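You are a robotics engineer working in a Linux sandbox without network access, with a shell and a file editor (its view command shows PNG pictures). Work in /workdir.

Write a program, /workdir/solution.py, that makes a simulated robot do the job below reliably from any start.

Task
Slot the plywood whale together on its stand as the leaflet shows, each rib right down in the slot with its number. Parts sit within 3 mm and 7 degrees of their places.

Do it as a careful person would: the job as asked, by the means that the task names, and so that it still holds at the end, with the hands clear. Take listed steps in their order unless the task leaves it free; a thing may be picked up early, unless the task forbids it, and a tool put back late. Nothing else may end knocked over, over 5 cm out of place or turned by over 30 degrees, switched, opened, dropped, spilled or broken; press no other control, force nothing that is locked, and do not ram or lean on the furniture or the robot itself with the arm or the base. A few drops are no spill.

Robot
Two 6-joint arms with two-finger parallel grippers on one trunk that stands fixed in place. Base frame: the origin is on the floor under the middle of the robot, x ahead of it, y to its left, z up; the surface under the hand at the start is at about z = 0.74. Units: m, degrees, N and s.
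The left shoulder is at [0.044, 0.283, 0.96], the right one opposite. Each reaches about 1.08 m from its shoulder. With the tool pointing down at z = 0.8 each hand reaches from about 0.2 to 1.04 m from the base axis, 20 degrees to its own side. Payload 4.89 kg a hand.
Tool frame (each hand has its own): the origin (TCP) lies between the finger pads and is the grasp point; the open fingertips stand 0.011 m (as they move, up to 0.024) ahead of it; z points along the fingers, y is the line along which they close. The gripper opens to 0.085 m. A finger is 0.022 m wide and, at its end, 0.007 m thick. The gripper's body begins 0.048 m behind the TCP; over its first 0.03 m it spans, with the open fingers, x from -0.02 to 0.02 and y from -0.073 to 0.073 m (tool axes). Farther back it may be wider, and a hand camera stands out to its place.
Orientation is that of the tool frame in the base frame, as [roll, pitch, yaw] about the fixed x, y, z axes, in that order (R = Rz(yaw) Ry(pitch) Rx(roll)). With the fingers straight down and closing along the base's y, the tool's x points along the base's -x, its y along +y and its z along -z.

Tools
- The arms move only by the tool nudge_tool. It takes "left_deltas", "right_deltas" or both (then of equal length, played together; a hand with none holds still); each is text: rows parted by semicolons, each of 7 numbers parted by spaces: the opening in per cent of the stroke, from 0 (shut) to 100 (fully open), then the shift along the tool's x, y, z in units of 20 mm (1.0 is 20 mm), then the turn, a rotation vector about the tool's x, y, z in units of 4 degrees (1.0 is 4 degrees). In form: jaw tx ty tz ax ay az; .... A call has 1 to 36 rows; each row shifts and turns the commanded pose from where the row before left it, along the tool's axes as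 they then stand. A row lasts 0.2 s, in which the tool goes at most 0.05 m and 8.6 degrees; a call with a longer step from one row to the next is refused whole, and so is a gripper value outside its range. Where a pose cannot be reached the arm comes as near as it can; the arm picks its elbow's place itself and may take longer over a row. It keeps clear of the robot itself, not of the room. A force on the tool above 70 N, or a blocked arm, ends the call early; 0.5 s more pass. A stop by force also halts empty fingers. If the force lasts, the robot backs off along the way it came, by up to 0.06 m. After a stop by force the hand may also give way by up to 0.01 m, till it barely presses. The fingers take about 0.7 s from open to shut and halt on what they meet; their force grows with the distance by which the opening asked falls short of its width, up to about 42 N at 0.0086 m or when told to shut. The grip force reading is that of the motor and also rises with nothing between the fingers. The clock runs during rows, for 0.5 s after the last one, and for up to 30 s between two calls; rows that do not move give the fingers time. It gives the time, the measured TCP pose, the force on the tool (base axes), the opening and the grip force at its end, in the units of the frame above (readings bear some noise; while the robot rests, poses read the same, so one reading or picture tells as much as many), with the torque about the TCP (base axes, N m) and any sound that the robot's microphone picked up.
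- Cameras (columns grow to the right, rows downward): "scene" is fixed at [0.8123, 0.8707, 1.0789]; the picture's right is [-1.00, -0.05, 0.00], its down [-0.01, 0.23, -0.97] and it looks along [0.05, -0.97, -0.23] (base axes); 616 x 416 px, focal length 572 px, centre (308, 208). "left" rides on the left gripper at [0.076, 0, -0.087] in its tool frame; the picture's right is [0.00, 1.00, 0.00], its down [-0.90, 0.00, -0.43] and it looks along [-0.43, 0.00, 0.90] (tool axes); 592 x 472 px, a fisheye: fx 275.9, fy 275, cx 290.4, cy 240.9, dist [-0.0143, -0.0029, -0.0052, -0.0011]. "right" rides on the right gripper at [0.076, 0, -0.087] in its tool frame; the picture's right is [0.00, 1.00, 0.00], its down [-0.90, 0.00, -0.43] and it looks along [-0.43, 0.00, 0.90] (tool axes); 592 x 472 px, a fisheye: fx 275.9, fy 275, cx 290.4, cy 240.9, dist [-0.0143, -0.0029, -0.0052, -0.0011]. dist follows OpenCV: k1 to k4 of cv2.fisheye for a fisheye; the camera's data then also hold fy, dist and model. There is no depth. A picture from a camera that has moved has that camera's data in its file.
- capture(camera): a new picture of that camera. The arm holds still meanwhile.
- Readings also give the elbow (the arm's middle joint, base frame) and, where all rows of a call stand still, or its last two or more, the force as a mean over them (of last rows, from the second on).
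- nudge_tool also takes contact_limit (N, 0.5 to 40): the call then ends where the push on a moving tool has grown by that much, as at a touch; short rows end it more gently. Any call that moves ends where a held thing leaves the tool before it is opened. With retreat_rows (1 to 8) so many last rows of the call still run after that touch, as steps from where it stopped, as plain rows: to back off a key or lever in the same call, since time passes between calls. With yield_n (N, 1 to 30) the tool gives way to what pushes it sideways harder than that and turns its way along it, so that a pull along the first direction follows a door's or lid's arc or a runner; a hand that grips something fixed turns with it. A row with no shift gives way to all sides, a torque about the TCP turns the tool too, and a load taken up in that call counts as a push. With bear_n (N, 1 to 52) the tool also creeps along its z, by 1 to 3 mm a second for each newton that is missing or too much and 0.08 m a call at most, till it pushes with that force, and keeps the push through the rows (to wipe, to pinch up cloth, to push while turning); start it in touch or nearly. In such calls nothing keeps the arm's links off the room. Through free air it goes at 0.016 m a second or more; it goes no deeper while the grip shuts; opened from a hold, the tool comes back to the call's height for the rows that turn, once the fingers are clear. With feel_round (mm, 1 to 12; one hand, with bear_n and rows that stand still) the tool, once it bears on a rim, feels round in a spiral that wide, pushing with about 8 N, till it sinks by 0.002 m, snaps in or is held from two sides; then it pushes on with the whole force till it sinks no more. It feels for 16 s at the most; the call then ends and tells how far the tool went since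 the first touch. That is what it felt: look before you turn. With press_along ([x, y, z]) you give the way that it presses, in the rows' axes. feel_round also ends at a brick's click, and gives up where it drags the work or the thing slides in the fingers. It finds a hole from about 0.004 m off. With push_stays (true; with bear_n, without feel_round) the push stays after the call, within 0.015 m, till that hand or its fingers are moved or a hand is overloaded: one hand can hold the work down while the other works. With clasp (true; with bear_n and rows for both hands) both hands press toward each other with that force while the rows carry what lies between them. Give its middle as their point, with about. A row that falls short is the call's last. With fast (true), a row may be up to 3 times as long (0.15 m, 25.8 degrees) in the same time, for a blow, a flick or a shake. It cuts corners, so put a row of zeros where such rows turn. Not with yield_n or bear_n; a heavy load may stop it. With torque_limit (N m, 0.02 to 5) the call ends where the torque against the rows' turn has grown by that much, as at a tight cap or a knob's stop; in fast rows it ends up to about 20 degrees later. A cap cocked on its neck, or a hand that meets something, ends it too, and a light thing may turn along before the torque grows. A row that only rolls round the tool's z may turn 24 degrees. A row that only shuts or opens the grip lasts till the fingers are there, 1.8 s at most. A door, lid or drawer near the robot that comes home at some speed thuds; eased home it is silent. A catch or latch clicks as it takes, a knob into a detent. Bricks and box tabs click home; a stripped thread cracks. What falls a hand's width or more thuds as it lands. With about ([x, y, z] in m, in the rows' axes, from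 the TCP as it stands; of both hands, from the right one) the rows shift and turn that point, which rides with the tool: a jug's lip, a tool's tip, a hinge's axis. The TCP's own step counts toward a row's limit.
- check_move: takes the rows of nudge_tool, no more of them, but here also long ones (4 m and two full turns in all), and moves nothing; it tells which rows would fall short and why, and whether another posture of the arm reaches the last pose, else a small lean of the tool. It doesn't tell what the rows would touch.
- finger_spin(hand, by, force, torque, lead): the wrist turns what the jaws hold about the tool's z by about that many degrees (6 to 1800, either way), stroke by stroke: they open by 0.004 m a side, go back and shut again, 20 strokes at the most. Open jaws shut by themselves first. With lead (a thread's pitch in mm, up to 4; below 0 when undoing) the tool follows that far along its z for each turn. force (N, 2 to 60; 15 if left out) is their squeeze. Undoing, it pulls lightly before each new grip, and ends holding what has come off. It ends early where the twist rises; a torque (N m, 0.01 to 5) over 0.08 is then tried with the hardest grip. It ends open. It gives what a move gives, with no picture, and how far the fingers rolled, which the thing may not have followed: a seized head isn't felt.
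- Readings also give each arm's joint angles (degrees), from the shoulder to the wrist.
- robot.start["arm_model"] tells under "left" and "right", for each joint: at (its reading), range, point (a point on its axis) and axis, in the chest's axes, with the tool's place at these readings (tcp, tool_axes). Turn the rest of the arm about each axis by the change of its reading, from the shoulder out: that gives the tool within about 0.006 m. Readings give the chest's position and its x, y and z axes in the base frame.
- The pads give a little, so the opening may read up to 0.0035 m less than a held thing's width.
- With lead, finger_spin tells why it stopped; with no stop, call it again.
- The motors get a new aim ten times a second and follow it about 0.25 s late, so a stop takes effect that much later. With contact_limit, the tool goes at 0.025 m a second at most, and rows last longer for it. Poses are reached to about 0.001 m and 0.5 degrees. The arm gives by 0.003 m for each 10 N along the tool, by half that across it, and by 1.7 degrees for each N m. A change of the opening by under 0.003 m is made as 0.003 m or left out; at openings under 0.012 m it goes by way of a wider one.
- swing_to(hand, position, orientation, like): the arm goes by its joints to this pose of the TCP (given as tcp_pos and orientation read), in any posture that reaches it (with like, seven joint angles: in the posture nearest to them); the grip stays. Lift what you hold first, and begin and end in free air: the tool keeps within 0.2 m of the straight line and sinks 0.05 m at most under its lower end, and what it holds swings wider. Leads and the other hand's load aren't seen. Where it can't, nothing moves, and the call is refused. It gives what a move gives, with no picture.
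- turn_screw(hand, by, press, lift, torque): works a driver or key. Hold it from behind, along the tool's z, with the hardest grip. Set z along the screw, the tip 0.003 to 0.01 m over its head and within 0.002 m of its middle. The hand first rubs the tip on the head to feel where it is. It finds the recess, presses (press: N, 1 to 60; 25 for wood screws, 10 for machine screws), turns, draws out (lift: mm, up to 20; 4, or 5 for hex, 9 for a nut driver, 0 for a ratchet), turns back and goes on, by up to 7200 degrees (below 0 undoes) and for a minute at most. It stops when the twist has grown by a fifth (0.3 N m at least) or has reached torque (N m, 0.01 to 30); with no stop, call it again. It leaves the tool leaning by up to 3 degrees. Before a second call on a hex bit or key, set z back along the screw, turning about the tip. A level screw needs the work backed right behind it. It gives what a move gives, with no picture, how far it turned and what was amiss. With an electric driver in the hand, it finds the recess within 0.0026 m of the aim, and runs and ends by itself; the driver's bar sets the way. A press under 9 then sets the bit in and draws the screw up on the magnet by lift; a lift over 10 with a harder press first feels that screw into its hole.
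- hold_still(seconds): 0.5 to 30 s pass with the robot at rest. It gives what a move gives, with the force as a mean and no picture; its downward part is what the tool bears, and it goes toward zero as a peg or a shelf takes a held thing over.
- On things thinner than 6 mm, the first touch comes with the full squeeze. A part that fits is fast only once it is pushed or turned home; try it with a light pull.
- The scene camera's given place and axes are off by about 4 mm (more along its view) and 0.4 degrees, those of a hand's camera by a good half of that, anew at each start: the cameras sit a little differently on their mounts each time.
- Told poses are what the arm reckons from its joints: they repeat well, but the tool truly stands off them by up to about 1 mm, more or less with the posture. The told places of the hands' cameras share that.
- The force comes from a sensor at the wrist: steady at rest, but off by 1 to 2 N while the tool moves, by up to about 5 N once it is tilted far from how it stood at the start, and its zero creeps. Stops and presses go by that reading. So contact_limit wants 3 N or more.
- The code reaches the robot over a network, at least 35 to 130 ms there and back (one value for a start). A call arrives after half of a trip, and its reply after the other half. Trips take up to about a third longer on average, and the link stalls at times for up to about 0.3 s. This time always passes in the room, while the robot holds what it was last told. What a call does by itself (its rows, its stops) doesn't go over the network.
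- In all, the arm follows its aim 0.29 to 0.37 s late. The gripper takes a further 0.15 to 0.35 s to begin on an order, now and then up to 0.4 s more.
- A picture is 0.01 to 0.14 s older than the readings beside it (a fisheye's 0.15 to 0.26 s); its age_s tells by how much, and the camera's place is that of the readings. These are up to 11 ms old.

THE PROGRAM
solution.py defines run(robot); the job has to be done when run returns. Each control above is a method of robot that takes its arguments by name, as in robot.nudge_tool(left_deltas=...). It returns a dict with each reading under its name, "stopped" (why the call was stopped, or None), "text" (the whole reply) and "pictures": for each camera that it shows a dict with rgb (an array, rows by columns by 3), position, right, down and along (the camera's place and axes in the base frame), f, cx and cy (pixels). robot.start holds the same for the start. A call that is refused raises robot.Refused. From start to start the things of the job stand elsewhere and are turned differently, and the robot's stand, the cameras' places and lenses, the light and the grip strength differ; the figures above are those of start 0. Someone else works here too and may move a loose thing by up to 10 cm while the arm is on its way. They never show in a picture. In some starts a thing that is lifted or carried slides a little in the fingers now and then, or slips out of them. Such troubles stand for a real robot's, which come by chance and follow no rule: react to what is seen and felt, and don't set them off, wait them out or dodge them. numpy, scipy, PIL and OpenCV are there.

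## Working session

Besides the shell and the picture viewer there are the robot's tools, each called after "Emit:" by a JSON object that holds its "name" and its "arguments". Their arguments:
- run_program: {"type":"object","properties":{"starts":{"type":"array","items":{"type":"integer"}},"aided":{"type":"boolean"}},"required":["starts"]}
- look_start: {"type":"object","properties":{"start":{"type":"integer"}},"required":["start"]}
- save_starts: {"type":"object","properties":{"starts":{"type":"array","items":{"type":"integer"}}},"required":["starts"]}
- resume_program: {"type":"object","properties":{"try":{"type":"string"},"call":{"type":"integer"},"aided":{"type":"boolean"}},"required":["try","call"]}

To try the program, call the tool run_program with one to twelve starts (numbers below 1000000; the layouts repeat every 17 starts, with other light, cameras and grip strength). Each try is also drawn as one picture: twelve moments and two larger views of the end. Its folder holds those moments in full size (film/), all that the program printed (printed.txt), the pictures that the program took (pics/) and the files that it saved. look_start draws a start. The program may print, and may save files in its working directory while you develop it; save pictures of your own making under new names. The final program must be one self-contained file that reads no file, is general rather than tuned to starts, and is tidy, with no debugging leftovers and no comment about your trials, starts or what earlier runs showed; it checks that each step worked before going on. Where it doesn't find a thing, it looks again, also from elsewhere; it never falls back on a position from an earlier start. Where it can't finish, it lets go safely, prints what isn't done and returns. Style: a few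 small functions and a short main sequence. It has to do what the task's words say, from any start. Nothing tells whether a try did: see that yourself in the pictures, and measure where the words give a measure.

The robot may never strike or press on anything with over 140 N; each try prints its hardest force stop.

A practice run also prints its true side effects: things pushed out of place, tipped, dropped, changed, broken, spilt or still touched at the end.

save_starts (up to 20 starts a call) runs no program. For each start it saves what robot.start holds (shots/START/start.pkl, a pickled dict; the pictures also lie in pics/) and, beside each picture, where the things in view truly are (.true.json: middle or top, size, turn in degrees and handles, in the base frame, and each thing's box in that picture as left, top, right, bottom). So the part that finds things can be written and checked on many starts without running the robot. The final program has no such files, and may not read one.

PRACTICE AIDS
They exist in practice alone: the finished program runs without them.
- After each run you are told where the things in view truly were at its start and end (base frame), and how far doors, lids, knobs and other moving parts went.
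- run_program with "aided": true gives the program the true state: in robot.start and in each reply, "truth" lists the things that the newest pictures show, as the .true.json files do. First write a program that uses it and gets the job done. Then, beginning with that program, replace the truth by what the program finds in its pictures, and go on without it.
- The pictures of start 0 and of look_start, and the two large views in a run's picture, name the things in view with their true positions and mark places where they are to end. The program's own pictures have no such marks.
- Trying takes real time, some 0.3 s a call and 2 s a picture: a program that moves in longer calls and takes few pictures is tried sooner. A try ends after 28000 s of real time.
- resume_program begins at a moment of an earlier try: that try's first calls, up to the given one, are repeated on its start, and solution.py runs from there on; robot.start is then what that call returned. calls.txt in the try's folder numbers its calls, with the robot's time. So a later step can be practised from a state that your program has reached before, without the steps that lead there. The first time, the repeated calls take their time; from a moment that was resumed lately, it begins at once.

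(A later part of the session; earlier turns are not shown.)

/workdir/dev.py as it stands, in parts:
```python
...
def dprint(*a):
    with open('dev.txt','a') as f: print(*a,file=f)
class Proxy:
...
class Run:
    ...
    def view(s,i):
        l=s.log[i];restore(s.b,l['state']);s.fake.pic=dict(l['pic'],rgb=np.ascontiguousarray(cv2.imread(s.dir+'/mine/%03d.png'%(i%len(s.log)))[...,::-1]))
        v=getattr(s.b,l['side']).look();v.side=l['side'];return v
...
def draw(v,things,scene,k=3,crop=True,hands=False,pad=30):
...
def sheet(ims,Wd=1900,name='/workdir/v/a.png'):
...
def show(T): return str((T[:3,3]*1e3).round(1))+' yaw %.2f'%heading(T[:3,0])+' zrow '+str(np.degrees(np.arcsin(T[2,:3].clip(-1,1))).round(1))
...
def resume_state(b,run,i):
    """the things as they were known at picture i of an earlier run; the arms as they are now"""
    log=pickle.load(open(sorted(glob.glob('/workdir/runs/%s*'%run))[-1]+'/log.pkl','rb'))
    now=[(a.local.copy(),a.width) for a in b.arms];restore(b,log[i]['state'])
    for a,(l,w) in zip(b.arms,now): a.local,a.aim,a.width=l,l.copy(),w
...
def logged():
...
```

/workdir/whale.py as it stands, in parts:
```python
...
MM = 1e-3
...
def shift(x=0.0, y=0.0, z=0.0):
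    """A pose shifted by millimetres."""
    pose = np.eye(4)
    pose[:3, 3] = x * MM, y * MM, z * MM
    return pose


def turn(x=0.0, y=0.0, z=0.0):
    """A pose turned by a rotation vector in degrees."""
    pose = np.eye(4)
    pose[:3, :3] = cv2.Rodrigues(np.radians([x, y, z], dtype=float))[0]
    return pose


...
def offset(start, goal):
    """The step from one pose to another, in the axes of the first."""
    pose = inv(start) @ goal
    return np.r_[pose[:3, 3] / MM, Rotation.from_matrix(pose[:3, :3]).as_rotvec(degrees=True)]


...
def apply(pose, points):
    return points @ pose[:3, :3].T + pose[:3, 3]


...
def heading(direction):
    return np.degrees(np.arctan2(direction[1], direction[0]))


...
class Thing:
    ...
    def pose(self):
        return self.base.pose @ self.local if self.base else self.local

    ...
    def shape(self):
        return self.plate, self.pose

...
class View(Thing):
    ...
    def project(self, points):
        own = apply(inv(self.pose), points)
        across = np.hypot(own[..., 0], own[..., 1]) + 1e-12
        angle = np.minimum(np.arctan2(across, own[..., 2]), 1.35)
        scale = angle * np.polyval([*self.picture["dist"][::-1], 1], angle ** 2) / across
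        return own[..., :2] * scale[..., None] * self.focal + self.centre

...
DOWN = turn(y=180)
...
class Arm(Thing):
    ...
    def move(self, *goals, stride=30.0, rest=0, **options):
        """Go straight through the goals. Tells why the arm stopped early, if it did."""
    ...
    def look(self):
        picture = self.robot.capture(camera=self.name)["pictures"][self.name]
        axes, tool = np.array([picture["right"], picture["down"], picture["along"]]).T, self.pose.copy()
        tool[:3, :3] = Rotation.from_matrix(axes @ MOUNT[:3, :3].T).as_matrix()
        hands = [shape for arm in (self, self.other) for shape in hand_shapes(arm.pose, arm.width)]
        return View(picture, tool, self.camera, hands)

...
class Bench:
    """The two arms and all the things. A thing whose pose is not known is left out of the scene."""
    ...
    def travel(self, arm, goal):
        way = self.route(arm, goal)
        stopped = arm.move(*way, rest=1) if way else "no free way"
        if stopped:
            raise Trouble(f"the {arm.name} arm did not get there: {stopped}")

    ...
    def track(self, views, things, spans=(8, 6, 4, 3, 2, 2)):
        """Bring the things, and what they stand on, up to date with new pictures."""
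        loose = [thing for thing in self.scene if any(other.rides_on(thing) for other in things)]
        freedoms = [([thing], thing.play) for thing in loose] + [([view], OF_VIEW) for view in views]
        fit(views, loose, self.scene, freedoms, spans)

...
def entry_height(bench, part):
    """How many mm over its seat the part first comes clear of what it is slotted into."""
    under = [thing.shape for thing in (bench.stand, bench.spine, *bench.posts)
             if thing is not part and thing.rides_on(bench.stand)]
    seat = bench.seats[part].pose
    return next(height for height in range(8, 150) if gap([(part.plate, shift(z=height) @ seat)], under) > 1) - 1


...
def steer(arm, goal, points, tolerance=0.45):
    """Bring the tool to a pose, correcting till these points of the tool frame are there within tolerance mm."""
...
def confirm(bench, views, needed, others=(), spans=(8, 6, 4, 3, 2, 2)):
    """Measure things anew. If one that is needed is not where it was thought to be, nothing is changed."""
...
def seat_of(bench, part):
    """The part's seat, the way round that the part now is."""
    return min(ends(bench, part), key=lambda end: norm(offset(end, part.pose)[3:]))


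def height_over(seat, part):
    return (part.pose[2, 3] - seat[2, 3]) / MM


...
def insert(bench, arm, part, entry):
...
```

```bash
cd /workdir; tail -n +7 runs/020*/dev.txt | cut -c1-190
```

```text
post 1 #27 t=50
  confirm #30 [12] post 1 0.90 moved [-0.   0.   0.1 -0.1 -0.  -0.2]  
  grip right swing [-0.  0. 89.] at [ 1. 60. -0.] lean 0 spare 248
  confirm #32 [12, 13] post 1 0.91/0.94 moved [-0.   0.  -0.  -0.1 -0.   0.3]  
  picked #36 right F [ 0.   0.3 -0.4] w 6.1
  confirm #40 [14, 15] post 1 0.69/0.90 stand 0.70/0.64 moved [0.3 0.5 1.3 0.3 0.  0.2]  
  confirm #43 [16, 17] post 1 0.68/0.92 stand 0.72/0.61 moved [-0.3  0.2 -0.6 -0.1 -0.6 -0.1]  
    lower #45 [ 0.2 15.7  0.3  0.1  0.1  0.3] -> [ 0.5  6.7  0.3  0.1 -0.   0.2] F [ 1.1 -0.2  0.6] True
    lower #46 [ 0.5  6.7  0.3  0.1 -0.   0.2] -> [0.7 3.4 0.2 0.1 0.1 0.3] F [ 0.3 -0.1  0.4] True
    press #50 0.8:1 0.4:6 0.4:12 0.5:2 side 4
  confirm #54 [18, 19] post 1 0.74/0.97 moved [-0.1  0.   0.  -0.  -0.1  0.1]  seat [-0.   0.   0.1  0.1  0.1  0. ]
  placed #54  stand [831.4  41.9 751.8] yaw -101.51 zr
post 2 #54 t=128
  confirm #57 [20] post 2 0.87 moved [-0.   0.   0.1 -0.1 -0.  -0.1]  
  grip left swing [-0.  0. 96.] at [ 1. 60. -0.] lean 0 spare 234
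  confirm #59 [20, 21] post 2 0.88/0.83 moved [-0.  -0.   0.2 -0.   0.   0.1]  
  picked #63 left F [ 0.4  0.1 -0.4] w 6.1
  confirm #67 [22, 23] post 2 0.62/0.93 stand 0.64/0.68 moved [0.9 0.3 0.1 0.1 0.7 0.2]  
  confirm #70 [24, 25] post 2 0.90/0.95 stand 0.59/0.68 moved [-0.2  0.1  0.   0.  -1.3 -0. ]  
    lower #72 [ 0.  15.8 -0.1 -0.2  0.2 -0.1] -> [ 0.   6.3  0.3 -0.2  0.2 -0.1] F [0.2 0.2 0.1] True
    lower #73 [ 0.   6.3  0.3 -0.2  0.2 -0.1] -> [-0.2  3.8  0.2 -0.2  0.2 -0.1] F [0.1 0.4 0.9] True
    press #77 0.5:0 -0.2:4 -0.2:10 -0.2:1 side 3
  confirm #81 [26, 27] post 2 0.84/0.96 moved [ 0.  -0.1 -0.1  0.1 -0.1  0.1]  seat [ 0.1 -0.1 -0.   0.1  0.1 -0.1]
  placed #81  stand [831.1  41.8 751.8] yaw -101.64 zr
spine #81 t=180
  confirm #84 [28] spine 0.80 moved [-0.   0.3 -0.1 -0.2  0.   0.3]  
  grip left swing [-27. -14.  86.] at [-148.   44.   -0.] lean 15 spare 7
  confirm #86 [28, 29] spine 0.80/0.84 moved [ 0.1 -0.4 -0.1  0.2  0.   0.1]  
  picked #90 left F [ 1.7  0.1 -3.1] w 6.1
  confirm #94 [30, 31] spine 0.82/0.86 stand 0.75/0.62 moved [ 2.6  0.5 -1.7 -0.3  0.9 -0.3]  
  confirm #97 [32, 33] spine 0.78/0.85 stand 0.71/0.66 moved [ 0.   0.2 -0.3 -0.   0.1  0. ]  
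    lower #103 [-0.2 34.9 -0.9 -0.   0.2 -0.2] -> [ 0.  26.4 -1.  -0.   0.2 -0.2] F [ 1.9  0.4 -1.5] True
    lower #104 [ 0.  26.4 -1.  -0.   0.2 -0.2] -> [ 0.6  4.  -0.6 -0.   0.1 -0.2] F [ 1.6 -0.1 -1.7] True
    press #110 0.8:-1 -0.2:2 -0.5:7 -1.0:12 -1.7:16 -0.3:2 side 4
  confirm #114 [34, 35] spine 0.80/0.94 moved [-0.2 -0.1 -0.2 -0.3  0.1 -0.1]  seat [-0.2 -0.2  0.1 -0.3 -0.1 -0.1]
  placed #114  stand [830.8  43.  751.7] yaw -101.62 zr
rib 1 #114 t=238
  confirm #117 [36] rib 1 0.90 moved [ 0.  -0.1 -0.2 -0.   0.   0.2]  
  grip left swing [ -0.  -0. -84.] at [-18.  37.  -0.] lean 0 spare 83
  confirm #119 [36, 37] rib 1 0.92/0.99 moved [ 0.1 -0.1 -0.1 -0.  -0.  -0.2]  
  picked #124 left F [ 0.7 -0.1 -0.4] w 6.1
  confirm #128 [38, 39] rib 1 0.88/0.76 stand 0.56/0.76 moved [ 0.4  0.2 -0.5  0.2 -0.5  0.5]  
  confirm #131 [40, 41] rib 1 0.86/0.73 stand 0.54/0.83 moved [ 0.2  0.2  0.1  0.1 -0.  -0.2]  
    lower #133 [-0.1 89.8 -0.  -0.1 -0.2  0.2] -> [ 0.1 81.1 -0.1 -0.1 -0.2  0.2] F [ 0.4 -0.5 -0.2] True
    lower #135 [ 0.1 81.1 -0.1 -0.1 -0.2  0.2] -> [-0.7  2.5 -0.1 -0.1 -0.2  0.2] F [ 0.9  0.  -0.3] True
    press #139 0.1:1 -0.2:5 -0.4:10 0.1:1 side 2
  confirm #143 [42, 43] rib 1 0.81/0.95 moved [ 0.  -0.1 -0.1 -0.  -0.   0. ]  seat [ 0.1 -0.1  0.  -0.  -0.  -0. ]
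  placed #143  stand [831.1  42.3 751.7] yaw -101.47 zr
rib 2 #143 t=296
  confirm #146 [44] rib 2 0.88 moved [-0.  -0.1 -0.  -0.1 -0.  -0.2]  
  grip right swing [-30.  -0. -91.] at [-28.  33.  -0.] lean 0 spare 92
  confirm #148 [44, 45] rib 2 0.89/0.82 moved [ 0.  -0.  -0.1 -0.1 -0.1 -0.1]  
  picked #152 right F [-0.9  1.   0.5] w 6.1
  confirm #156 [46, 47] rib 2 0.92/0.86 stand 0.85/0.88 moved [-1.   0.4  0.3  0.6  0.3 -0.1]  
  confirm #159 [48, 49] rib 2 0.86/0.77 stand 0.83/0.88 moved [ 0.5 -0.1  0.8  0.2  0.1  0. ]  
    lower #165 [-0.3 84.2 -0.  -0.3 -0.1 -0.2] -> [-0.1 73.9  0.  -0.3 -0.1 -0.2] F [0.6 0.4 2.1] True
    lower #166 [-0.1 73.9  0.  -0.3 -0.1 -0.2] -> [-0.8  3.2 -0.6 -0.3 -0.1 -0.1] F [0.8 0.3 2.3] True
    press #169 0.3:2 -1.1:5 -0.7:3 side 2
  confirm #173 [50, 51] rib 2 0.69/0.96 moved [-0.2 -0.4 -0.  -0.  -0.2 -0. ]  seat [ 0.  -0.4 -0.2  0.  -0.2 -0. ]
  placed #173  stand [831.4  41.4 751.7] yaw -101.60 zr
rib 3 #173 t=359
  confirm #176 [52] rib 3 0.99 moved [-0.   0.  -0.  -0.1  0.  -0.1]  
  grip right swing [20. -0. 89.] at [25. 33. -0.] lean 0 spare 194
  confirm #178 [52, 53] rib 3 0.99/0.90 moved [-0.1  0.1 -0.  -0.1  0.1  0. ]  
  picked #182 right F [ 0.3 -1.3 -0.4] w 6.1
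  confirm #186 [54, 55] rib 3 0.86/0.87 stand 0.69/0.87 moved [ 0.3  0.5  0.7  0.6  0.4 -0. ]  
  confirm #189 [56, 57] rib 3 0.78/0.78 stand 0.68/0.86 moved [ 0.7  0.3  0.2 -0.1 -0.4 -0.3]  
    lower #191 [ 0.2 78.3  0.1  0.5 -0.1  0.1] -> [ 0.1 69.5  0.1  0.4 -0.1  0.1] F [-0.2  0.1  1.4] True
    lower #192 [ 0.1 69.5  0.1  0.4 -0.1  0.1] -> [ 0.2  2.7  0.6  0.4 -0.1 -0. ] F [ 1.1 -0.3  1.8] True
    press #195 -0.1:2 -1.2:6 -1.0:2 side 2
  confirm #199 [58, 59] rib 3 0.22/0.93 moved [-0.1  0.   0.  -0.  -0.1  0. ]  seat [ 0.   0.   0.1  0.  -0.1  0. ]
  placed #199  stand [831.5  42.  751.7] yaw -101.64 zr
rib 4 #199 t=420
  confirm #202 [60] rib 4 0.97 moved [-0.1 -0.   0.5 -0.  -0.  -0.4]  
  grip left swing [  0.   0. -84.] at [-16.  34.  -0.] lean 0 spare 136
  confirm #204 [60, 61] rib 4 0.97/0.95 moved [-0.   0.  -0.1 -0.  -0.1 -0.1]  
  picked #208 left F [ 0.9 -0.1 -0.8] w 6.1
  confirm #212 [62, 63] rib 4 0.81/0.77 stand 0.51/0.80 moved [0.  0.3 0.6 0.2 0.7 0.5]  
  confirm #215 [64, 65] rib 4 0.83/0.62 stand 0.46/0.84 moved [ 0.5 -0.4 -0.8  0.5 -0.8  0.3]  
    lower #217 [-0.2 73.9 -0.1 -0.2 -0.4 -0.1] -> [-0.5 64.2 -0.3 -0.2 -0.3 -0.1] F [0.7 0.2 0.1] True
    lower #218 [-0.5 64.2 -0.3 -0.2 -0.3 -0.1] -> [-0.3  2.9  0.1 -0.3 -0.4 -0.1] F [0.8 0.1 0.3] True
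    press #221 0.2:3 0.1:8 0.2:3 side 1
  confirm #225 [66, 67] rib 4 0.86/0.94 moved [ 0.   0.1  0.1 -0.1  0.2  0.4]  seat [-0.1  0.1  0.  -0.4  0.2 -0.1]
  placed #225  stand [831.1  42.  751.7] yaw -101.61 zr
rib 5 #225 t=477
  confirm #228 [68] rib 5 0.96 moved [-0.   0.   0.1  0.1 -0.  -0.4]  
  grip right swing [-10.   0. -90.] at [-22.  28.  -0.] lean 0 spare 82
  confirm #230 [68, 69] rib 5 0.96/0.96 moved [ 0.   0.  -0.1  0.1 -0.1  0.1]  
  picked #234 right F [-0.3  0.   0.1] w 6.1
  confirm #238 [70, 71] rib 5 0.76/0.85 stand 0.82/0.82 moved [-0.6  0.6  1.1  0.4  0.4  0.3]  
  confirm #241 [72, 73] rib 5 0.79/0.80 stand 0.89/0.86 moved [0.3 0.1 0.9 0.1 2.  0.1]  
    lower #243 [-0.6 66.7 -0.1  0.2 -0.  -0.2] -> [-0.4 56.3 -0.4  0.2 -0.  -0.3] F [0.3 0.2 1.5] True
    lower #244 [-0.4 56.3 -0.4  0.2 -0.  -0.3] -> [ 0.2  4.2 -0.5  0.2 -0.1 -0.2] F [ 0.6 -0.2  2.9] True
    press #247 1.3:3 -1.3:4 -1.3:4 side 1
  confirm #251 [74, 75] rib 5 0.72/0.94 moved [ 0.1  0.1  0.1  0.  -0.   0.1]  seat [-0.1  0.1  0.1 -0.1 -0.   0. ]
  placed #251  stand [831.5  41.9 751.7] yaw -101.51 zr
rib 6 #251 t=534
  confirm #254 [76] rib 6 0.83 moved [-0.  -0.   0.2  0.  -0.  -0.1]  
  grip left swing [ -0.   0. -84.] at [-18.  27.  -0.] lean 0 spare 64
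  confirm #256 [76, 77] rib 6 0.83/0.90 moved [-0.   0.  -0.1  0.  -0.1 -0. ]  
  picked #260 left F [ 0.8  0.  -0.6] w 6.1
  confirm #264 [78, 79] rib 6 0.82/0.82 stand 0.52/0.82 moved [ 0.1  0.1  0.6  0.2 -0.1  0.4]  
  confirm #267 [80, 81] rib 6 0.83/0.45 stand 0.54/0.73 moved [ 0.5 -0.2 -0.5  0.4 -0.1  0.4]  
    lower #270 [ 0.  59.4 -0.5 -0.  -0.3 -0.2] -> [-0.  49.7 -0.6 -0.  -0.3 -0.2] F [ 1.3  0.1 -0.2] True
    lower #271 [-0.  49.7 -0.6 -0.  -0.3 -0.2] -> [-0.1  3.9 -0.4 -0.  -0.3 -0.2] F [ 0.7 -0.9  0.4] True
    press #275 0.8:0 0.3:3 0.1:8 0.4:1 side 1
  confirm #279 [82, 83] rib 6 0.89/0.86 moved [ 0.   0.1  0.1 -0.  -0.2  0.1]  seat [-0.1  0.1  0.  -0.1 -0.2 -0. ]
  placed #279  stand [831.2  42.2 751.7] yaw -101.60 zr
rib 7 #279 t=595
  confirm #282 [84] rib 7 0.99 moved [-0.  -0.   0.3 -0.  -0.  -0. ]  
  grip right swing [ 0. -0. 89.] at [16. 25. -0.] lean 0 spare 199
  confirm #284 [84, 85] rib 7 0.99/0.98 moved [ 0.   0.  -0.1 -0.  -0.   0. ]  
  picked #288 right F [-0.2 -0.4  0.1] w 6.1
  confirm #292 [86, 87] rib 7 0.81/0.69 stand 0.52/0.77 moved [-0.2  0.6  0.8  0.3  0.6  0.5]  
  confirm #295 [88, 89] rib 7 0.75/0.75 stand 0.52/0.63 moved [-0.   0.2  0.9  0.2  1.2  0.5]  
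    lower #300 [ 0.5 52.8 -0.2  0.1 -0.3 -0. ] -> [ 0.6 43.8  0.1  0.1 -0.3 -0. ] F [ 0.1 -0.3  0.2] True
    lower #301 [ 0.6 43.8  0.1  0.1 -0.3 -0. ] -> [-0.7  4.1 -0.4  0.1 -0.3 -0. ] F [ 0.4 -0.2  0.9] True
    press #304 0.4:1 -1.4:3 -1.4:3 side 0
  confirm #308 [90, 91] rib 7 0.66/0.87 moved [ 0.1 -0.   0.  -0.   0.3  0.2]  seat [ 0.  -0.  -0.1  0.2  0.3  0. ]
  placed #308  stand [831.1  42.  751.7] yaw -101.50 zr
rib 8 #308 t=655
  confirm #311 [92] rib 8 0.86 moved [ 0.   0.1  0.3 -0.  -0.  -0.1]  
  grip left swing [-0.  0. 96.] at [16. 32. -0.] lean 0 spare 156
  confirm #313 [92, 93] rib 8 0.84/0.99 moved [-0.   0.   0.1  0.  -0.   0. ]  
  picked #317 left F [ 1.7  0.4 -0.7] w 6.1
  confirm #321 [94, 95] rib 8 0.87/0.45 stand 0.59/0.81 moved [-0.2  0.  -1.2  0.  -0.2  0.2]  
  confirm #324 [96, 97] rib 8 0.89/0.39 stand 0.59/0.68 moved [ 0.3  0.1  0.3  0.2 -0.3  0.5]  
    lower #327 [ 0.2 46.   0.  -0.1 -0.   0. ] -> [-0.3 36.2 -0.1 -0.1 -0.   0. ] F [0.8 0.5 0.3] True
    lower #328 [-0.3 36.2 -0.1 -0.1 -0.   0. ] -> [-0.2  3.8 -0.1 -0.1 -0.   0. ] F [0.9 0.1 0.3] True
    press #332 1.3:0 0.1:3 -0.0:9 0.3:1 side 2
  confirm #336 [98, 99] rib 8 0.89/0.96 moved [ 0.  -0.1  0.1 -0.1  0.4  0.2]  seat [ 0.1 -0.1 -0.   0.2  0.4  0.1]
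  placed #336  stand [831.3  41.9 751.7] yaw -101.65 zr
rib 9 #336 t=712
  confirm #339 [100] rib 9 0.94 moved [ 0.   0.1 -0.3 -0.1 -0.  -0.1]  
  grip right swing [-0.  0. 89.] at [-16.  25.  -0.] lean 0 spare 268
  confirm #341 [100, 101] rib 9 0.96/0.92 moved [ 0.   0.1 -0.  -0.1  0.   0. ]  
  picked #345 right F [ 0.1 -0.4  0.2] w 6.1
  confirm #349 [102, 103] rib 9 0.64/0.89 stand 0.54/0.57 moved [0.7 0.7 0.2 0.4 0.4 0.3]  
  confirm #352 [104, 105] rib 9 0.58/0.73 stand 0.59/0.53 moved [ 0.1  0.2  0.2  0.2 -0.2 -0.2]  
    lower #357 [ 0.2 38.9  0.4  0.3  0.1 -0.3] -> [ 0.3 28.2  0.2  0.3  0.1 -0.3] F [ 0.3 -0.4  0.8] True
    lower #358 [ 0.3 28.2  0.2  0.3  0.1 -0.3] -> [-0.   3.3  0.1  0.3  0.1 -0.3] F [ 0.2 -0.4  0.7] True
    press #362 0.6:-0 -0.5:4 -0.6:9 -0.4:1 side 1
  confirm #366 [106, 107] rib 9 0.72/0.94 moved [ 0.1  0.   0.1 -0.   0.2  0. ]  seat [ 0.1  0.  -0.1  0.   0.2  0. ]
  placed #366  stand [831.7  42.1 751.7] yaw -101.86 zr
rib 10 #366 t=773
  confirm #369 [108] rib 10 0.85 moved [-0.   0.   0.3 -0.  -0.  -0. ]  
  grip left swing [-10.  -1. -84.] at [-20.  25.  -0.] lean 0 spare 237
  confirm #371 [108, 109] rib 10 0.85/0.89 moved [-0.   0.  -0.1 -0.   0.  -0.1]  
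  picked #375 left F [ 1.   0.5 -1.1] w 6.1
  confirm #379 [110, 111] rib 10 0.96/0.10 stand 0.56/0.80 moved [ 0.1 -0.  -0.3  0.  -0.2  0.2]  
  confirm #382 [112, 113] rib 10 0.75/0.11 stand 0.55/0.79 moved [-0.1 -0.   0.2  0.   0.7  0. ]  
    lower #384 [ 0.1 32.3  0.1 -0.1 -0.1 -0.2] -> [ 0.5 22.7  0.2 -0.1 -0.1 -0.2] F [ 1.2  0.8 -0.4] True
    lower #385 [ 0.5 22.7  0.2 -0.1 -0.1 -0.2] -> [ 0.3  3.8  0.3 -0.1 -0.1 -0.2] F [ 1.7  0.5 -0.3] True
    press #390 0.6:-1 -0.3:4 -0.6:7 -1.5:11 -0.5:3 side 2
  confirm #394 [114, 115] rib 10 0.93/0.85 moved [0.  0.  0.  0.  0.  0.1]  seat [-0.   0.   0.  -0.1  0.   0. ]
  placed #394  stand [831.3  42.1 751.7] yaw -101.58 zr
spout #394 t=832
  confirm #397 [116] spout 0.92 moved [ 0.   0.  -0.3  0.  -0.  -0. ]  
  grip left swing [-0.  0. 96.] at [-1. 49. -0.] lean 0 spare 201
  confirm #399 [116, 117] spout 0.92/0.95 moved [-0.   0.1  0.1  0.  -0.1  0.2]  
  picked #405 left F [ 1.   0.4 -1. ] w 6.1
  confirm #409 [118, 119] spout 0.97/0.78 stand 0.47/0.46 moved [-0.4  0.2  0.   0.3 -0.5  0.3]  
  confirm #412 [120, 121] spout 0.91/0.80 stand 0.56/0.61 moved [ 0.2  0.2 -0.   0.1 -0.2  0. ]  
    lower #418 [-0.2 25.7  0.7 -0.1  0.1 -0.2] -> [ 0.1 17.3  0.7 -0.1  0.1 -0.2] F [0.7 0.7 0.3] True
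    lower #419 [ 0.1 17.3  0.7 -0.1  0.1 -0.2] -> [-0.2  2.9  0.4 -0.1  0.1 -0.2] F [1.1 0.3 0. ] True
    press #423 0.4:1 0.0:5 -0.1:10 0.3:2 side 2
  confirm #427 [122, 123] spout 0.97/0.92 moved [-0.   0.1  0.   0.1  0.3  0.1]  seat [ 0.   0.1  0.   0.1  0.3 -0.1]
  placed #427  stand [831.7  42.1 751.7] yaw -101.69 zr
fluke #427 t=893
  confirm #430 [124] fluke 0.92 moved [-0.4  0.1  0.   0.   0.  -0.2]  
  grip right swing [-0. -0. 83.] at [-0.  2. 20.] lean 0 spare 23
  confirm #432 [124, 125] fluke 0.91/0.87 moved [-0.2 -0.   0.   0.   0.  -0. ]  
  picked #436 right F [0.  0.2 0.4] w 46.4
  confirm #440 [126, 127] fluke 0.84/0.79 stand 0.11/0.60 moved [-0.   0.5  0.2  0.5 -0.2 -0.1]  
  confirm #443 [128, 129] fluke 0.84/0.81 stand 0.11/0.62 moved [ 0.3  0.4 -0.2 -0.1 -0.1  0. ]  
    lower #450 [-0.6 -0.6 17.1 -0.1  0.3  0.2] -> [-1.1  0.1 13.6 -0.1  0.4  0.2] F [ 0.3 -0.3  3.1] False
    lower #453 [-0.3 -0.5 16.  -0.1  0.3  0.2] -> [-0.8  0.1 13.7 -0.1  0.4  0.2] F [-0.1  0.   3.1] False
    lower #458 [ 1.   0.2 17.5 -0.1  0.3  0.2] -> [ 0.9  0.2 14.  -0.1  0.4  0.2] F [ 0.5 -0.6  3. ] False
    lower #466 [-0.4 -0.7 16.8 -0.1  0.3  0.2] -> [-1.  -0.1 13.9 -0.1  0.4  0.2] F [ 0.6 -0.3  3. ] False
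    lower #475 [-0.4  1.5 16.8 -0.1  0.3  0.2] -> [-1.   1.8 13.4 -0.1  0.4  0.2] F [0.4 0.2 3. ] False
    lower #479 [ 1.  -0.6 17.8 -0.1  0.3  0.2] -> [ 0.4  0.1 13.8 -0.1  0.4  0.2] F [ 0.1 -0.2  3. ] False
    lower #484 [-0.6 -0.7 17.  -0.1  0.3  0.2] -> [-1.4 -0.8 13.5 -0.1  0.4  0.2] F [ 0.2 -0.3  3. ] False
    lower #493 [ 0.6  0.  17.4 -0.1  0.3  0.2] -> [-1.   0.8 13.  -0.1  0.7  0.1] F [ 0.3 -0.1  3. ] False
    lower #497 [-0.5  0.6 17.5  0.3 -0.4  0.1] -> [-0.6  0.5 13.7  0.3 -0.3  0.1] F [ 0.3 -0.5  3.7] False
  placed #498 TROUBLE it does not go in stand [831.6  41.9 751.7] yaw -101.61 zr
```

```bash
cd /workdir; cat > t6.py <<'E'
from dev import *
R=Run('017');b=R.b;ims=[]
V=[R.view(i) for i in (16,17)]
for v in V: ims.append(draw(v,[b.posts[0]],b.scene,k=3,pad=40))
R=Run('020');b=R.b
V=[R.view(i) for i in (128,129)]
b.track(V,[b.fluke,b.spine,*b.posts],(4,3,2,2))
for v in V:
    im=draw(v,[b.fluke,b.spine],b.scene,k=3,crop=False);p=v.project(b.seats[b.fluke].pose[:3,3]+[0,0,.012])*3;x,y=(np.array(im.shape[1::-1])-p).astype(int)
    ims.append(im[max(y-200,0):y+200,max(x-280,0):x+280])
print([i.shape for i in ims]);sheet(ims,1500)
E
python t6.py
```

```text
[(356, 244, 3), (491, 128, 3), (400, 560, 3), (400, 560, 3)]
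```

View /workdir/v/a.png

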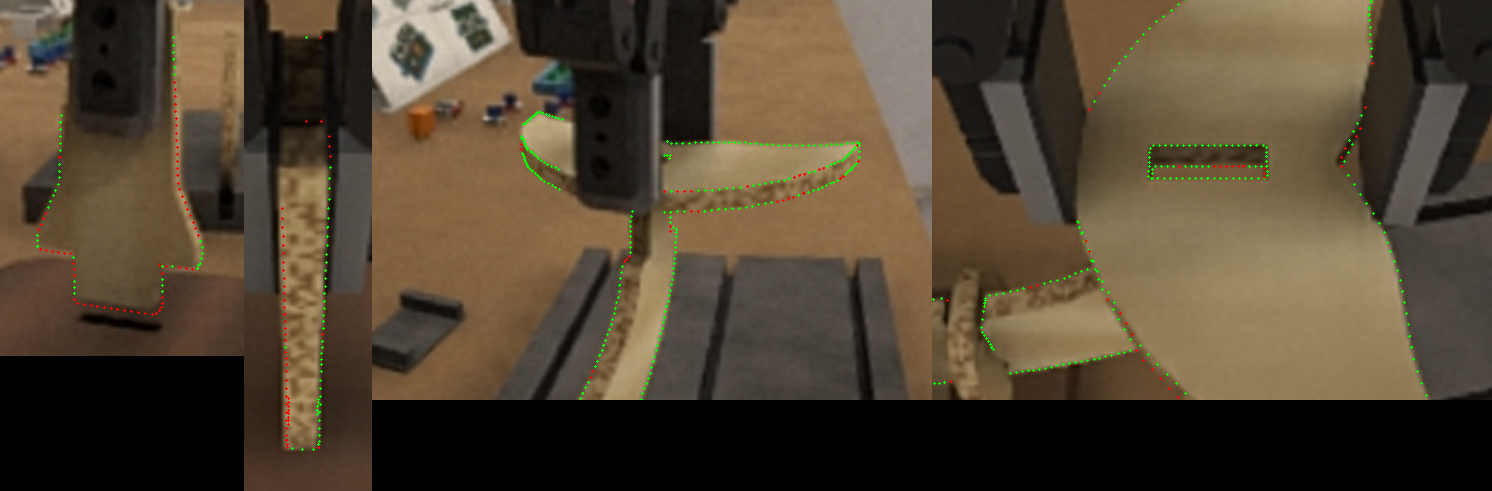

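```bash
cd /workdir; cat > solution.py <<'E'
import sys; sys.path.insert(0,'/workdir')
import dev,whale
from whale import *
def run(robot):
    dev.logged(); r=dev.Proxy(robot)
    b=whale.Bench(r); dev.resume_state(b,'020',129)
    a=b.right;a.jaw=0;p=b.fluke
    whale.confirm(b,[a.other.look(),a.look()],[p,b.stand],[b.spine,*b.posts],(4,3,2,2))
    seat=seat_of(b,p);e=entry_height(b,p)
    for dx in (-1.0,1.2,0):
        steer(a,shift(z=e+2)@seat@shift(dx)@inv(p.local),apply(p.local,np.zeros((1,3))))
        dev.dprint('start',offset(seat,p.pose).round(1))
        t=r.clock
        a.move(rest=3,bear_n=8,feel_round=3,press_along=list(-a.pose[2,:3]))
        dev.dprint(offset(seat,p.pose).round(1),a.force,'aim-pose',offset(a.pose,a.aim).round(1),'%.0f s'%(r.clock-t),r.last['stopped'],r.last['text'].split('chest axes')[1][55:])
        a.aim=a.pose
        a.move(shift(z=e+3-height_over(seat,p))@a.aim,stride=3,rest=2)
        dev.dprint('up',offset(seat,p.pose).round(1),a.force,'aim-pose',offset(a.pose,a.aim).round(1))
        whale.confirm(b,[a.other.look(),a.look()],[p,b.stand],[b.spine,*b.posts],(4,3,2,2))
E
```

```text
(no output)
```

Emit:
{"name": "resume_program", "arguments": {"try": "020_start32", "call": 443, "aided": true}}

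```text
start 32: the program ran to its end; ended at 973 s after 21 calls; force stops 0; side effects: wh fluke is still touched; picture: runs/021_start32/film.png
truly, at the start (base frame, m): whale stand middle [0.832, 0.041, 0.752], turned -101.0 degrees; forked post middle [0.747, 0.39, 0.788], turned 6.0 degrees; forked post middle [0.712, -0.257, 0.788], turned -1.0 degrees; whale spine middle [1.02, -0.001, 0.798], turned -89.0 degrees; whale rib middle [0.899, 0.384, 0.793], turned 6.0 degrees; whale rib middle [0.861, -0.347, 0.791], turned -1.0 degrees; whale rib middle [0.787, -0.248, 0.788], turned -1.0 degrees; whale rib middle [0.835, 0.276, 0.785], turned 6.0 degrees; whale rib middle [0.862, -0.239, 0.782], turned -1.0 degrees; whale rib middle [0.911, 0.277, 0.778], turned 6.0 degrees; whale rib middle [0.786, -0.353, 0.775], turned -1.0 degrees; whale rib middle [0.824, 0.381, 0.771], turned 6.0 degrees; whale rib middle [0.711, -0.347, 0.768], turned -1.0 degrees; whale rib middle [0.755, 0.318, 0.764], turned 6.0 degrees; water spout middle [0.763, 0.251, 0.779], turned 6.0 degrees; tail fluke middle [0.957, -0.289, 0.757], turned -7.0 degrees
truly, at the end (base frame, m): whale stand middle [0.831, 0.041, 0.752], turned -102.0 degrees; forked post middle [0.839, 0.095, 0.767], turned 89.0 degrees; forked post middle [0.813, -0.049, 0.793], turned -102.0 degrees; whale spine middle [0.828, 0.024, 0.847], turned -101.0 degrees; whale rib middle [0.852, 0.141, 0.834], turned 79.0 degrees; whale rib middle [0.846, 0.116, 0.832], turned 79.0 degrees; whale rib middle [0.841, 0.09, 0.831], turned -101.0 degrees; whale rib middle [0.836, 0.065, 0.828], turned 79.0 degrees; whale rib middle [0.831, 0.039, 0.827], turned 79.0 degrees; whale rib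 middle [0.826, 0.014, 0.826], turned 79.0 degrees; whale rib middle [0.821, -0.012, 0.827], turned -101.0 degrees; whale rib middle [0.816, -0.037, 0.831], turned -101.0 degrees; whale rib middle [0.81, -0.063, 0.836], turned -101.0 degrees; whale rib middle [0.805, -0.088, 0.843], turned 79.0 degrees; water spout middle [0.858, 0.17, 0.879], turned -101.0 degrees; tail fluke middle [0.793, -0.153, 0.909], turned -102.0 degrees
```

```bash
cd /workdir; cat runs/021*/dev.txt
```

```text
  confirm #2 [0, 1] fluke 0.85/0.82 stand 0.11/0.64 moved [ 0.3  0.4 -0.3 -0.  -0.   0. ]  
start [-0.9 -0.3 17.3 -0.1  0.3  0.2]
   # 4 nudge_tool STOPPED stopped in row 3 (right hand): it sank and bears again, or is held from two sides; the commanded pose is now the measured one
[-3.5  8.5 -5.8  0.4 -0.6  0.7] [ 0.3 -1.   1.8] aim-pose [ 0.  0.  0.  0. -0. -0.] 14 s stopped in row 3 (right hand): it sank and bears again, or is held from two sides; the commanded pose is now the measured one , 0.0, 1.0]]
stopped in row 3 (right hand): it sank and bears again, or is held from two sides; the commanded pose is now the measured one
up [-3.3  8.  17.5  0.3 -0.7  0.7] [ 0.1 -0.1  0.5] aim-pose [-0.2 -0.4 -0.6  0.1 -0.1 -0. ]
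  confirm #7 [2, 3] fluke 0.89/0.80 stand 0.07/0.55 moved [ 0.2  0.1  0.  -0.   0.1 -0. ]  
start [ 1.5 -0.4 17.4  0.1  0.  -0. ]
   # 12 nudge_tool STOPPED stopped in row 3 (right hand): it sank and bears again, or is held from two sides; the commanded pose is now the measured one
[  0.8   7.1 -27.4   4.   -0.2  -0.1] [0.3 0.  3.4] aim-pose [-0.  0. -0. -0.  0.  0.] 6 s stopped in row 3 (right hand): it sank and bears again, or is held from two sides; the commanded pose is now the measured one 1.0]]
stopped in row 3 (right hand): it sank and bears again, or is held from two sides; the commanded pose is now the measured one
up [ 0.6  7.8 17.1  3.8 -0.2 -0.1] [0.6 1.  1.8] aim-pose [ 0.3  0.8 -1.   0.2 -0.  -0. ]
  confirm #15 [4, 5] fluke 0.89/0.77 stand 0.15/0.56 moved [-0.2 -0.   0.2  0.  -0.2 -0. ]  
start [-0.3 -0.2 17.1  0.3  0.1 -0.1]
   # 18 nudge_tool STOPPED stopped in row 3 (right hand): it sank and bears again, or is held from two sides; the commanded pose is now the measured one
[-1.2  4.5  7.1 -0.4 -0.1 -0.3] [ 0.4 -1.2  4.6] aim-pose [-0.  0.  0.  0.  0. -0.] 4 s stopped in row 3 (right hand): it sank and bears again, or is held from two sides; the commanded pose is now the measured one 1.0]]
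stopped in row 3 (right hand): it sank and bears again, or is held from two sides; the commanded pose is now the measured one
up [-0.6  3.9 16.9 -0.4 -0.2 -0.3] [-0.1  0.5  2.3] aim-pose [-0.5 -0.5 -1.1  0.  -0.1 -0. ]
  confirm #21 [6, 7] fluke 0.81/0.78 stand 0.11/0.59 moved [ 0.  0. -0. -0. -0. -0.]  
```

```bash
cd /workdir; cat > solution.py <<'E'
import sys; sys.path.insert(0,'/workdir')
import dev,whale
from whale import *
def run(robot):
    dev.logged(); r=dev.Proxy(robot)
    b=whale.Bench(r); dev.resume_state(b,'020',129)
    a=b.right;a.jaw=0;p=b.fluke
    whale.confirm(b,[a.other.look(),a.look()],[p,b.stand],[b.spine,*b.posts],(4,3,2,2))
    e=entry_height(b,p)
    for s,ex,ez in ((1,0,0),(-1,0,0),(1,1,0),(1,-1,0),(-1,0,.8),(-1,0,-.8)):
        seat=seat_of(b,p)
        rim=shift(-3.15*s,0,-3)
        at=lambda th,x,z: seat@shift((x-3)*s+ex,0,11.2+z+ez)@turn(y=-th*s)@inv(rim)@inv(p.local)
        pt=apply(p.local,rim[None,:3,3])
        def say(t): dev.dprint('  ',t,((apply(inv(seat)@a.pose,pt)[0]*1e3-[-3*s,0,11.2])*[s,1,1]).round(1),(a.force-f0).round(1))
        a.move(shift(z=6)@a.aim,at(24,-2.5,8),stride=10,rest=1)
        steer(a,at(24,-2.5,2),pt);f0=a.force;dev.dprint(s,ex,ez);say('over')
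        a.move(shift(z=(at(24,-2.5,-1.4)-a.pose)[2,3]*1e3)@a.aim,stride=2,rest=2);say('down')
        c=a.aim@inv(at(24,-2.5,-1.4))
        a.move(c@at(24,1.5,-1.4),stride=1,rest=2);say('aside')
        a.move(*[c@at(24-4*k,1.5,-1.4-.43*k) for k in range(1,7)],stride=10,rest=2);say('level')
        a.move(c@at(0,0,-5),stride=1,rest=2);say('centre')
        a.move(shift(z=9)@a.aim,stride=2,rest=1)
        whale.confirm(b,[a.other.look(),a.look()],[p,b.stand],[b.spine,*b.posts],(4,3,2,2))
E
```

```text
(no output)
```

Emit:
{"name": "resume_program", "arguments": {"try": "020_start32", "call": 443, "aided": true}}

```text
start 32: the program ran to its end; ended at 1047 s after 65 calls; force stops 0; side effects: wh fluke is still touched; picture: runs/022_start32/film.png
truly, at the start (base frame, m): whale stand middle [0.832, 0.041, 0.752], turned -101.0 degrees; forked post middle [0.747, 0.39, 0.788], turned 6.0 degrees; forked post middle [0.712, -0.257, 0.788], turned -1.0 degrees; whale spine middle [1.02, -0.001, 0.798], turned -89.0 degrees; whale rib middle [0.899, 0.384, 0.793], turned 6.0 degrees; whale rib middle [0.861, -0.347, 0.791], turned -1.0 degrees; whale rib middle [0.787, -0.248, 0.788], turned -1.0 degrees; whale rib middle [0.835, 0.276, 0.785], turned 6.0 degrees; whale rib middle [0.862, -0.239, 0.782], turned -1.0 degrees; whale rib middle [0.911, 0.277, 0.778], turned 6.0 degrees; whale rib middle [0.786, -0.353, 0.775], turned -1.0 degrees; whale rib middle [0.824, 0.381, 0.771], turned 6.0 degrees; whale rib middle [0.711, -0.347, 0.768], turned -1.0 degrees; whale rib middle [0.755, 0.318, 0.764], turned 6.0 degrees; water spout middle [0.763, 0.251, 0.779], turned 6.0 degrees; tail fluke middle [0.957, -0.289, 0.757], turned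 -7.0 degrees
truly, at the end (base frame, m): whale stand middle [0.831, 0.041, 0.752], turned -102.0 degrees; forked post middle [0.85, 0.13, 0.792], turned -101.0 degrees; forked post middle [0.813, -0.048, 0.792], turned -102.0 degrees; whale spine middle [0.828, 0.025, 0.849], turned -102.0 degrees; whale rib middle [0.853, 0.143, 0.839], turned 78.0 degrees; whale rib middle [0.847, 0.117, 0.838], turned 78.0 degrees; whale rib middle [0.842, 0.092, 0.835], turned -102.0 degrees; whale rib middle [0.837, 0.066, 0.832], turned 79.0 degrees; whale rib middle [0.832, 0.041, 0.829], turned 79.0 degrees; whale rib middle [0.827, 0.016, 0.828], turned 78.0 degrees; whale rib middle [0.821, -0.01, 0.828], turned -101.0 degrees; whale rib middle [0.816, -0.035, 0.831], turned -101.0 degrees; whale rib middle [0.81, -0.061, 0.836], turned -101.0 degrees; whale rib middle [0.805, -0.086, 0.842], turned 78.0 degrees; water spout middle [0.858, 0.17, 0.886], turned -102.0 degrees; tail fluke middle [0.793, -0.15, 0.91], turned -101.0 degrees
```

```bash
cd /workdir; cat runs/022*/dev.txt
```

```text
  confirm #2 [0, 1] fluke 0.84/0.81 stand 0.11/0.58 moved [ 0.2  0.4 -0.4 -0.1 -0.   0. ]  
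1 0 0
   over [-2.5 -0.1  1.7] [0. 0. 0.]
   down [-2.4  0.  -1. ] [0.  0.3 0.8]
   aside [ 1.7 -0.5 -1.5] [0.4 0.  0.2]
   level [ 1.7 -0.3 -3.7] [0.6 0.7 1.1]
   centre [ 0.2 -0.  -4.5] [0.4 0.2 1.1]
  confirm #15 [2, 3] fluke 0.83/0.82 stand 0.11/0.53 moved [ 0.1  0.1  0.1 -0.2 -0.  -0. ]  
-1 0 0
   over [-2.2  0.   2.3] [0. 0. 0.]
   down [-2.3  0.2 -1.1] [0.3 0.5 0.8]
   aside [ 1.8 -0.2 -1.1] [-0.2  0.3  0.7]
   level [ 1.9  0.4 -1.3] [-0.4 -1.2  4.4]
   centre [ 1.   0.6 -1.4] [-0.4 -1.1  5.2]
  confirm #25 [4, 5] fluke 0.83/0.82 stand 0.11/0.57 moved [-0.   0.1 -0.1  0.1  0.2  0. ]  
1 1 0
   over [-1.9 -0.   2. ] [0. 0. 0.]
   down [-2.1 -0.1 -0.6] [-0.1  0.4  0.7]
   aside [ 1.8 -0.9 -1.3] [ 0.6 -0.3 -0.8]
   level [ 1.8 -0.3 -3.3] [0.2 0.6 1. ]
   centre [ 0.4 -0.1 -3.9] [0.7 0.6 1.1]
  confirm #35 [6, 7] fluke 0.86/0.81 stand 0.11/0.56 moved [-0.2  0.1  0.3 -0.1 -0.2  0. ]  
1 -1 0
   over [-3.5 -0.3  2.6] [0. 0. 0.]
   down [-3.4 -0.5 -1.7] [-0.7  0.1  0.4]
   aside [ 0.2  0.1 -1.8] [-0.1  0.7  0.2]
   level [ 0.4 -0.1 -1.1] [-1.  -0.5  6.7]
   centre [-1.2  0.1 -1.6] [-1.6 -1.9  8.1]
  confirm #44 [8, 9] fluke 0.84/0.81 stand 0.11/0.54 moved [ 0.1  0.  -0.1  0.1  0.1 -0. ]  
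-1 0 0.8
   over [-2.8 -0.2  2.2] [0. 0. 0.]
   down [-2.7 -0.1 -0.6] [ 0.1 -0.5  0.2]
   aside [ 1.6 -0.1 -0.7] [-0.3  0.  -0.2]
   level [ 0.9  0.4 -2.8] [-0.6 -0.5 -1.2]
   centre [-0.3  0.  -3.9] [-0.6 -0.4 -1.6]
  confirm #53 [10, 11] fluke 0.85/0.81 stand 0.11/0.63 moved [-0.1  0.1 -0.   0.1 -0.1  0.1]  
-1 0 -0.8
   over [-2.2  0.1  0.5] [0. 0. 0.]
   down [-2.3  0.1 -1.2] [-0.2 -0.1  0.5]
   aside [ 1.7  0.1 -1.9] [-0.7  0.2  0.5]
   level [ 2.4  1.  -1.8] [-0.6 -1.4  4.3]
   centre [ 0.9  0.5 -1.8] [-0.7 -2.3  5.3]
  confirm #65 [12, 13] fluke 0.84/0.81 stand 0.11/0.53 moved [ 0.1 -0.1  0.  -0.1 -0.1 -0.1]  
```

```bash
cd /workdir; cat > solution.py <<'E'
import sys; sys.path.insert(0,'/workdir')
import dev,whale
from whale import *
def run(robot):
    dev.logged(); r=dev.Proxy(robot)
    b=whale.Bench(r); dev.resume_state(b,'020',129)
    a=b.right;a.jaw=0;p=b.fluke
    whale.confirm(b,[a.other.look(),a.look()],[p,b.stand],[b.spine,*b.posts],(4,3,2,2))
    seat=seat_of(b,p);pt=apply(p.local,np.zeros((1,3)))
    at=lambda x,z: seat@shift(x,0,14.2+z)@inv(p.local)
    def say():
        o=offset(seat,p.pose);f=(a.force-f0)@seat[:3,:3];return 'x%.1f z%.1f F%.1f/%.1f'%(o[0],o[2]-14.2,f[0],f[2])
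    for s in (1,-1):
        steer(a,at(-3*s,2),pt);a.move(rest=2);f0=a.force;c=a.aim@inv(at(-3*s,2));out=[]
        a.move(c@at(-3*s,-2.5),stride=1,rest=2);out.append(say())
        for x in (-2,-1,0,1,2,3,4,5):
            a.move(c@at(x*s,-2.5),stride=.5,rest=2);out.append(say())
        dev.dprint(s,' | '.join(out));out=[]
        if (a.force-f0)[2]<1.5:
            for x in (0,-2,-4,-5,0):
                a.move(c@at(x*s,-5),stride=1,rest=2);out.append(say())
            dev.dprint('   in',' | '.join(out))
        a.move(shift(z=9)@a.aim,stride=2,rest=1)
        whale.confirm(b,[a.other.look(),a.look()],[p,b.stand],[b.spine,*b.posts],(4,3,2,2))
        dev.dprint('seat now',offset(seat,seat_of(b,p)).round(1),dev.show(b.stand.pose))
E
```

```text
(no output)
```

Emit:
{"name": "resume_program", "arguments": {"try": "020_start32", "call": 443, "aided": true}}

```text
start 32: the program ran to its end; ended at 970 s after 30 calls; force stops 0; side effects: wh fluke is still touched; picture: runs/023_start32/film.png
truly, at the start (base frame, m): whale stand middle [0.832, 0.041, 0.752], turned -101.0 degrees; forked post middle [0.747, 0.39, 0.788], turned 6.0 degrees; forked post middle [0.712, -0.257, 0.788], turned -1.0 degrees; whale spine middle [1.02, -0.001, 0.798], turned -89.0 degrees; whale rib middle [0.899, 0.384, 0.793], turned 6.0 degrees; whale rib middle [0.861, -0.347, 0.791], turned -1.0 degrees; whale rib middle [0.787, -0.248, 0.788], turned -1.0 degrees; whale rib middle [0.835, 0.276, 0.785], turned 6.0 degrees; whale rib middle [0.862, -0.239, 0.782], turned -1.0 degrees; whale rib middle [0.911, 0.277, 0.778], turned 6.0 degrees; whale rib middle [0.786, -0.353, 0.775], turned -1.0 degrees; whale rib middle [0.824, 0.381, 0.771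], turned 6.0 degrees; whale rib middle [0.711, -0.347, 0.768], turned -1.0 degrees; whale rib middle [0.755, 0.318, 0.764], turned 6.0 degrees; water spout middle [0.763, 0.251, 0.779], turned 6.0 degrees; tail fluke middle [0.957, -0.289, 0.757], turned -7.0 degrees
truly, at the end (base frame, m): whale stand middle [0.831, 0.041, 0.752], turned -102.0 degrees; forked post middle [0.85, 0.13, 0.792], turned -102.0 degrees; forked post middle [0.813, -0.048, 0.792], turned -102.0 degrees; whale spine middle [0.828, 0.025, 0.849], turned -102.0 degrees; whale rib middle [0.852, 0.143, 0.839], turned 78.0 degrees; whale rib middle [0.847, 0.117, 0.838], turned 78.0 degrees; whale rib middle [0.841, 0.092, 0.835], turned -102.0 degrees; whale rib middle [0.837, 0.066, 0.832], turned 79.0 degrees; whale rib middle [0.832, 0.041, 0.829], turned 79.0 degrees; whale rib middle [0.826, 0.016, 0.828], turned 78.0 degrees; whale rib middle [0.821, -0.01, 0.828], turned -101.0 degrees; whale rib middle [0.816, -0.035, 0.831], turned -101.0 degrees; whale rib middle [0.81, -0.061, 0.836], turned -101.0 degrees; whale rib middle [0.805, -0.086, 0.842], turned 78.0 degrees; water spout middle [0.858, 0.17, 0.886], turned -102.0 degrees; tail fluke middle [0.797, -0.15, 0.913], turned -101.0 degrees
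```

```bash
cd /workdir; cat runs/023*/dev.txt
```

```text
  confirm #2 [0, 1] fluke 0.84/0.81 stand 0.11/0.58 moved [ 0.2  0.4 -0.4 -0.1 -0.   0. ]  
1 x-3.3 z-0.1 F0.2/3.6 | x-2.6 z-0.5 F0.0/3.6 | x-2.2 z-0.2 F0.1/3.8 | x-0.9 z-0.2 F-0.2/3.5 | x0.0 z-0.5 F-0.3/3.9 | x0.5 z-0.4 F-0.2/4.1 | x2.2 z-0.7 F-0.6/4.6 | x2.2 z-0.7 F-0.6/4.6 | x3.8 z-0.7 F-0.8/3.5
  confirm #16 [2, 3] fluke 0.89/0.78 stand 0.11/0.58 moved [ 0.2  0.1  0.1 -0.1 -0.  -0. ]  
seat now [ 1.  -0.2  0.1  0.   0.3 -0.2] [831.7  42.3 751.7] yaw -101.71 zrow [-0.  0. 90.]
-1 x2.7 z-0.4 F-0.4/3.3 | x1.3 z-0.5 F-0.3/3.3 | x1.3 z-0.5 F-0.2/3.2 | x-0.1 z-0.5 F-0.1/3.0 | x-1.0 z-0.3 F0.1/2.5 | x-2.0 z-1.0 F0.7/3.1 | x-2.9 z-0.5 F0.8/2.4 | x-3.5 z-0.8 F0.3/3.8 | x-4.2 z-0.8 F0.5/2.5
  confirm #30 [4, 5] fluke 0.86/0.80 stand 0.11/0.52 moved [-0.1  0.   0.3  0.1 -0.   0. ]  
seat now [ 0.3 -0.3  0.2  0.   0.1 -0. ] [831.8  42.3 751.7] yaw -101.59 zrow [-0.  0. 90.]
```

```bash
cd /workdir; cat > solution.py <<'E'
import sys; sys.path.insert(0,'/workdir')
import dev,whale
from whale import *
def run(robot):
    dev.logged(); r=dev.Proxy(robot)
    b=whale.Bench(r); dev.resume_state(b,'020',129)
    a=b.right;a.jaw=0;p=b.fluke;o=a.other
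    whale.confirm(b,[a.other.look(),a.look()],[p,b.stand],[b.spine,*b.posts],(4,3,2,2))
    seat=seat_of(b,p);pt=apply(p.local,np.zeros((1,3)))
    rib=b.ribs[2];top=apply(rib.pose,np.array([0,rib.plate.high[1],0]))
    g=shift(*top/MM)@turn(z=heading(b.spine.pose[:3,0]))@DOWN@shift(z=-24)
    o.jaw=0;b.travel(o,shift(z=45)@g);o.move(shift(z=3)@g,stride=10,rest=1)
    o.move(rest=5,bear_n=20,push_stays=True)
    dev.dprint('hold',offset(g,o.pose).round(1),o.force,r.last['text'].split('chest axes')[1][55:])
    at=lambda x,y,z: seat@shift(x,y,14.2+z)@inv(p.local)
    for x,y in ((-1.2,0),(1.5,0),(0,1.5),(-.5,-1)):
        steer(a,at(x,y,2),pt);t=r.clock
        a.move(rest=3,bear_n=6,feel_round=3,press_along=list(-a.pose[2,:3]))
        dev.dprint(x,y,offset(seat,p.pose).round(1),a.force,'other',r.last['left_wrist_force'],'%.0f s'%(r.clock-t),r.last['text'].split('chest axes')[1][55:])
        a.aim=a.pose
        a.move(shift(z=17-height_over(seat,p))@a.aim,stride=3,rest=2)
        whale.confirm(b,[a.look()],[p],[b.spine,*b.posts],(4,3,2,2))
E
```

```text
(no output)
```

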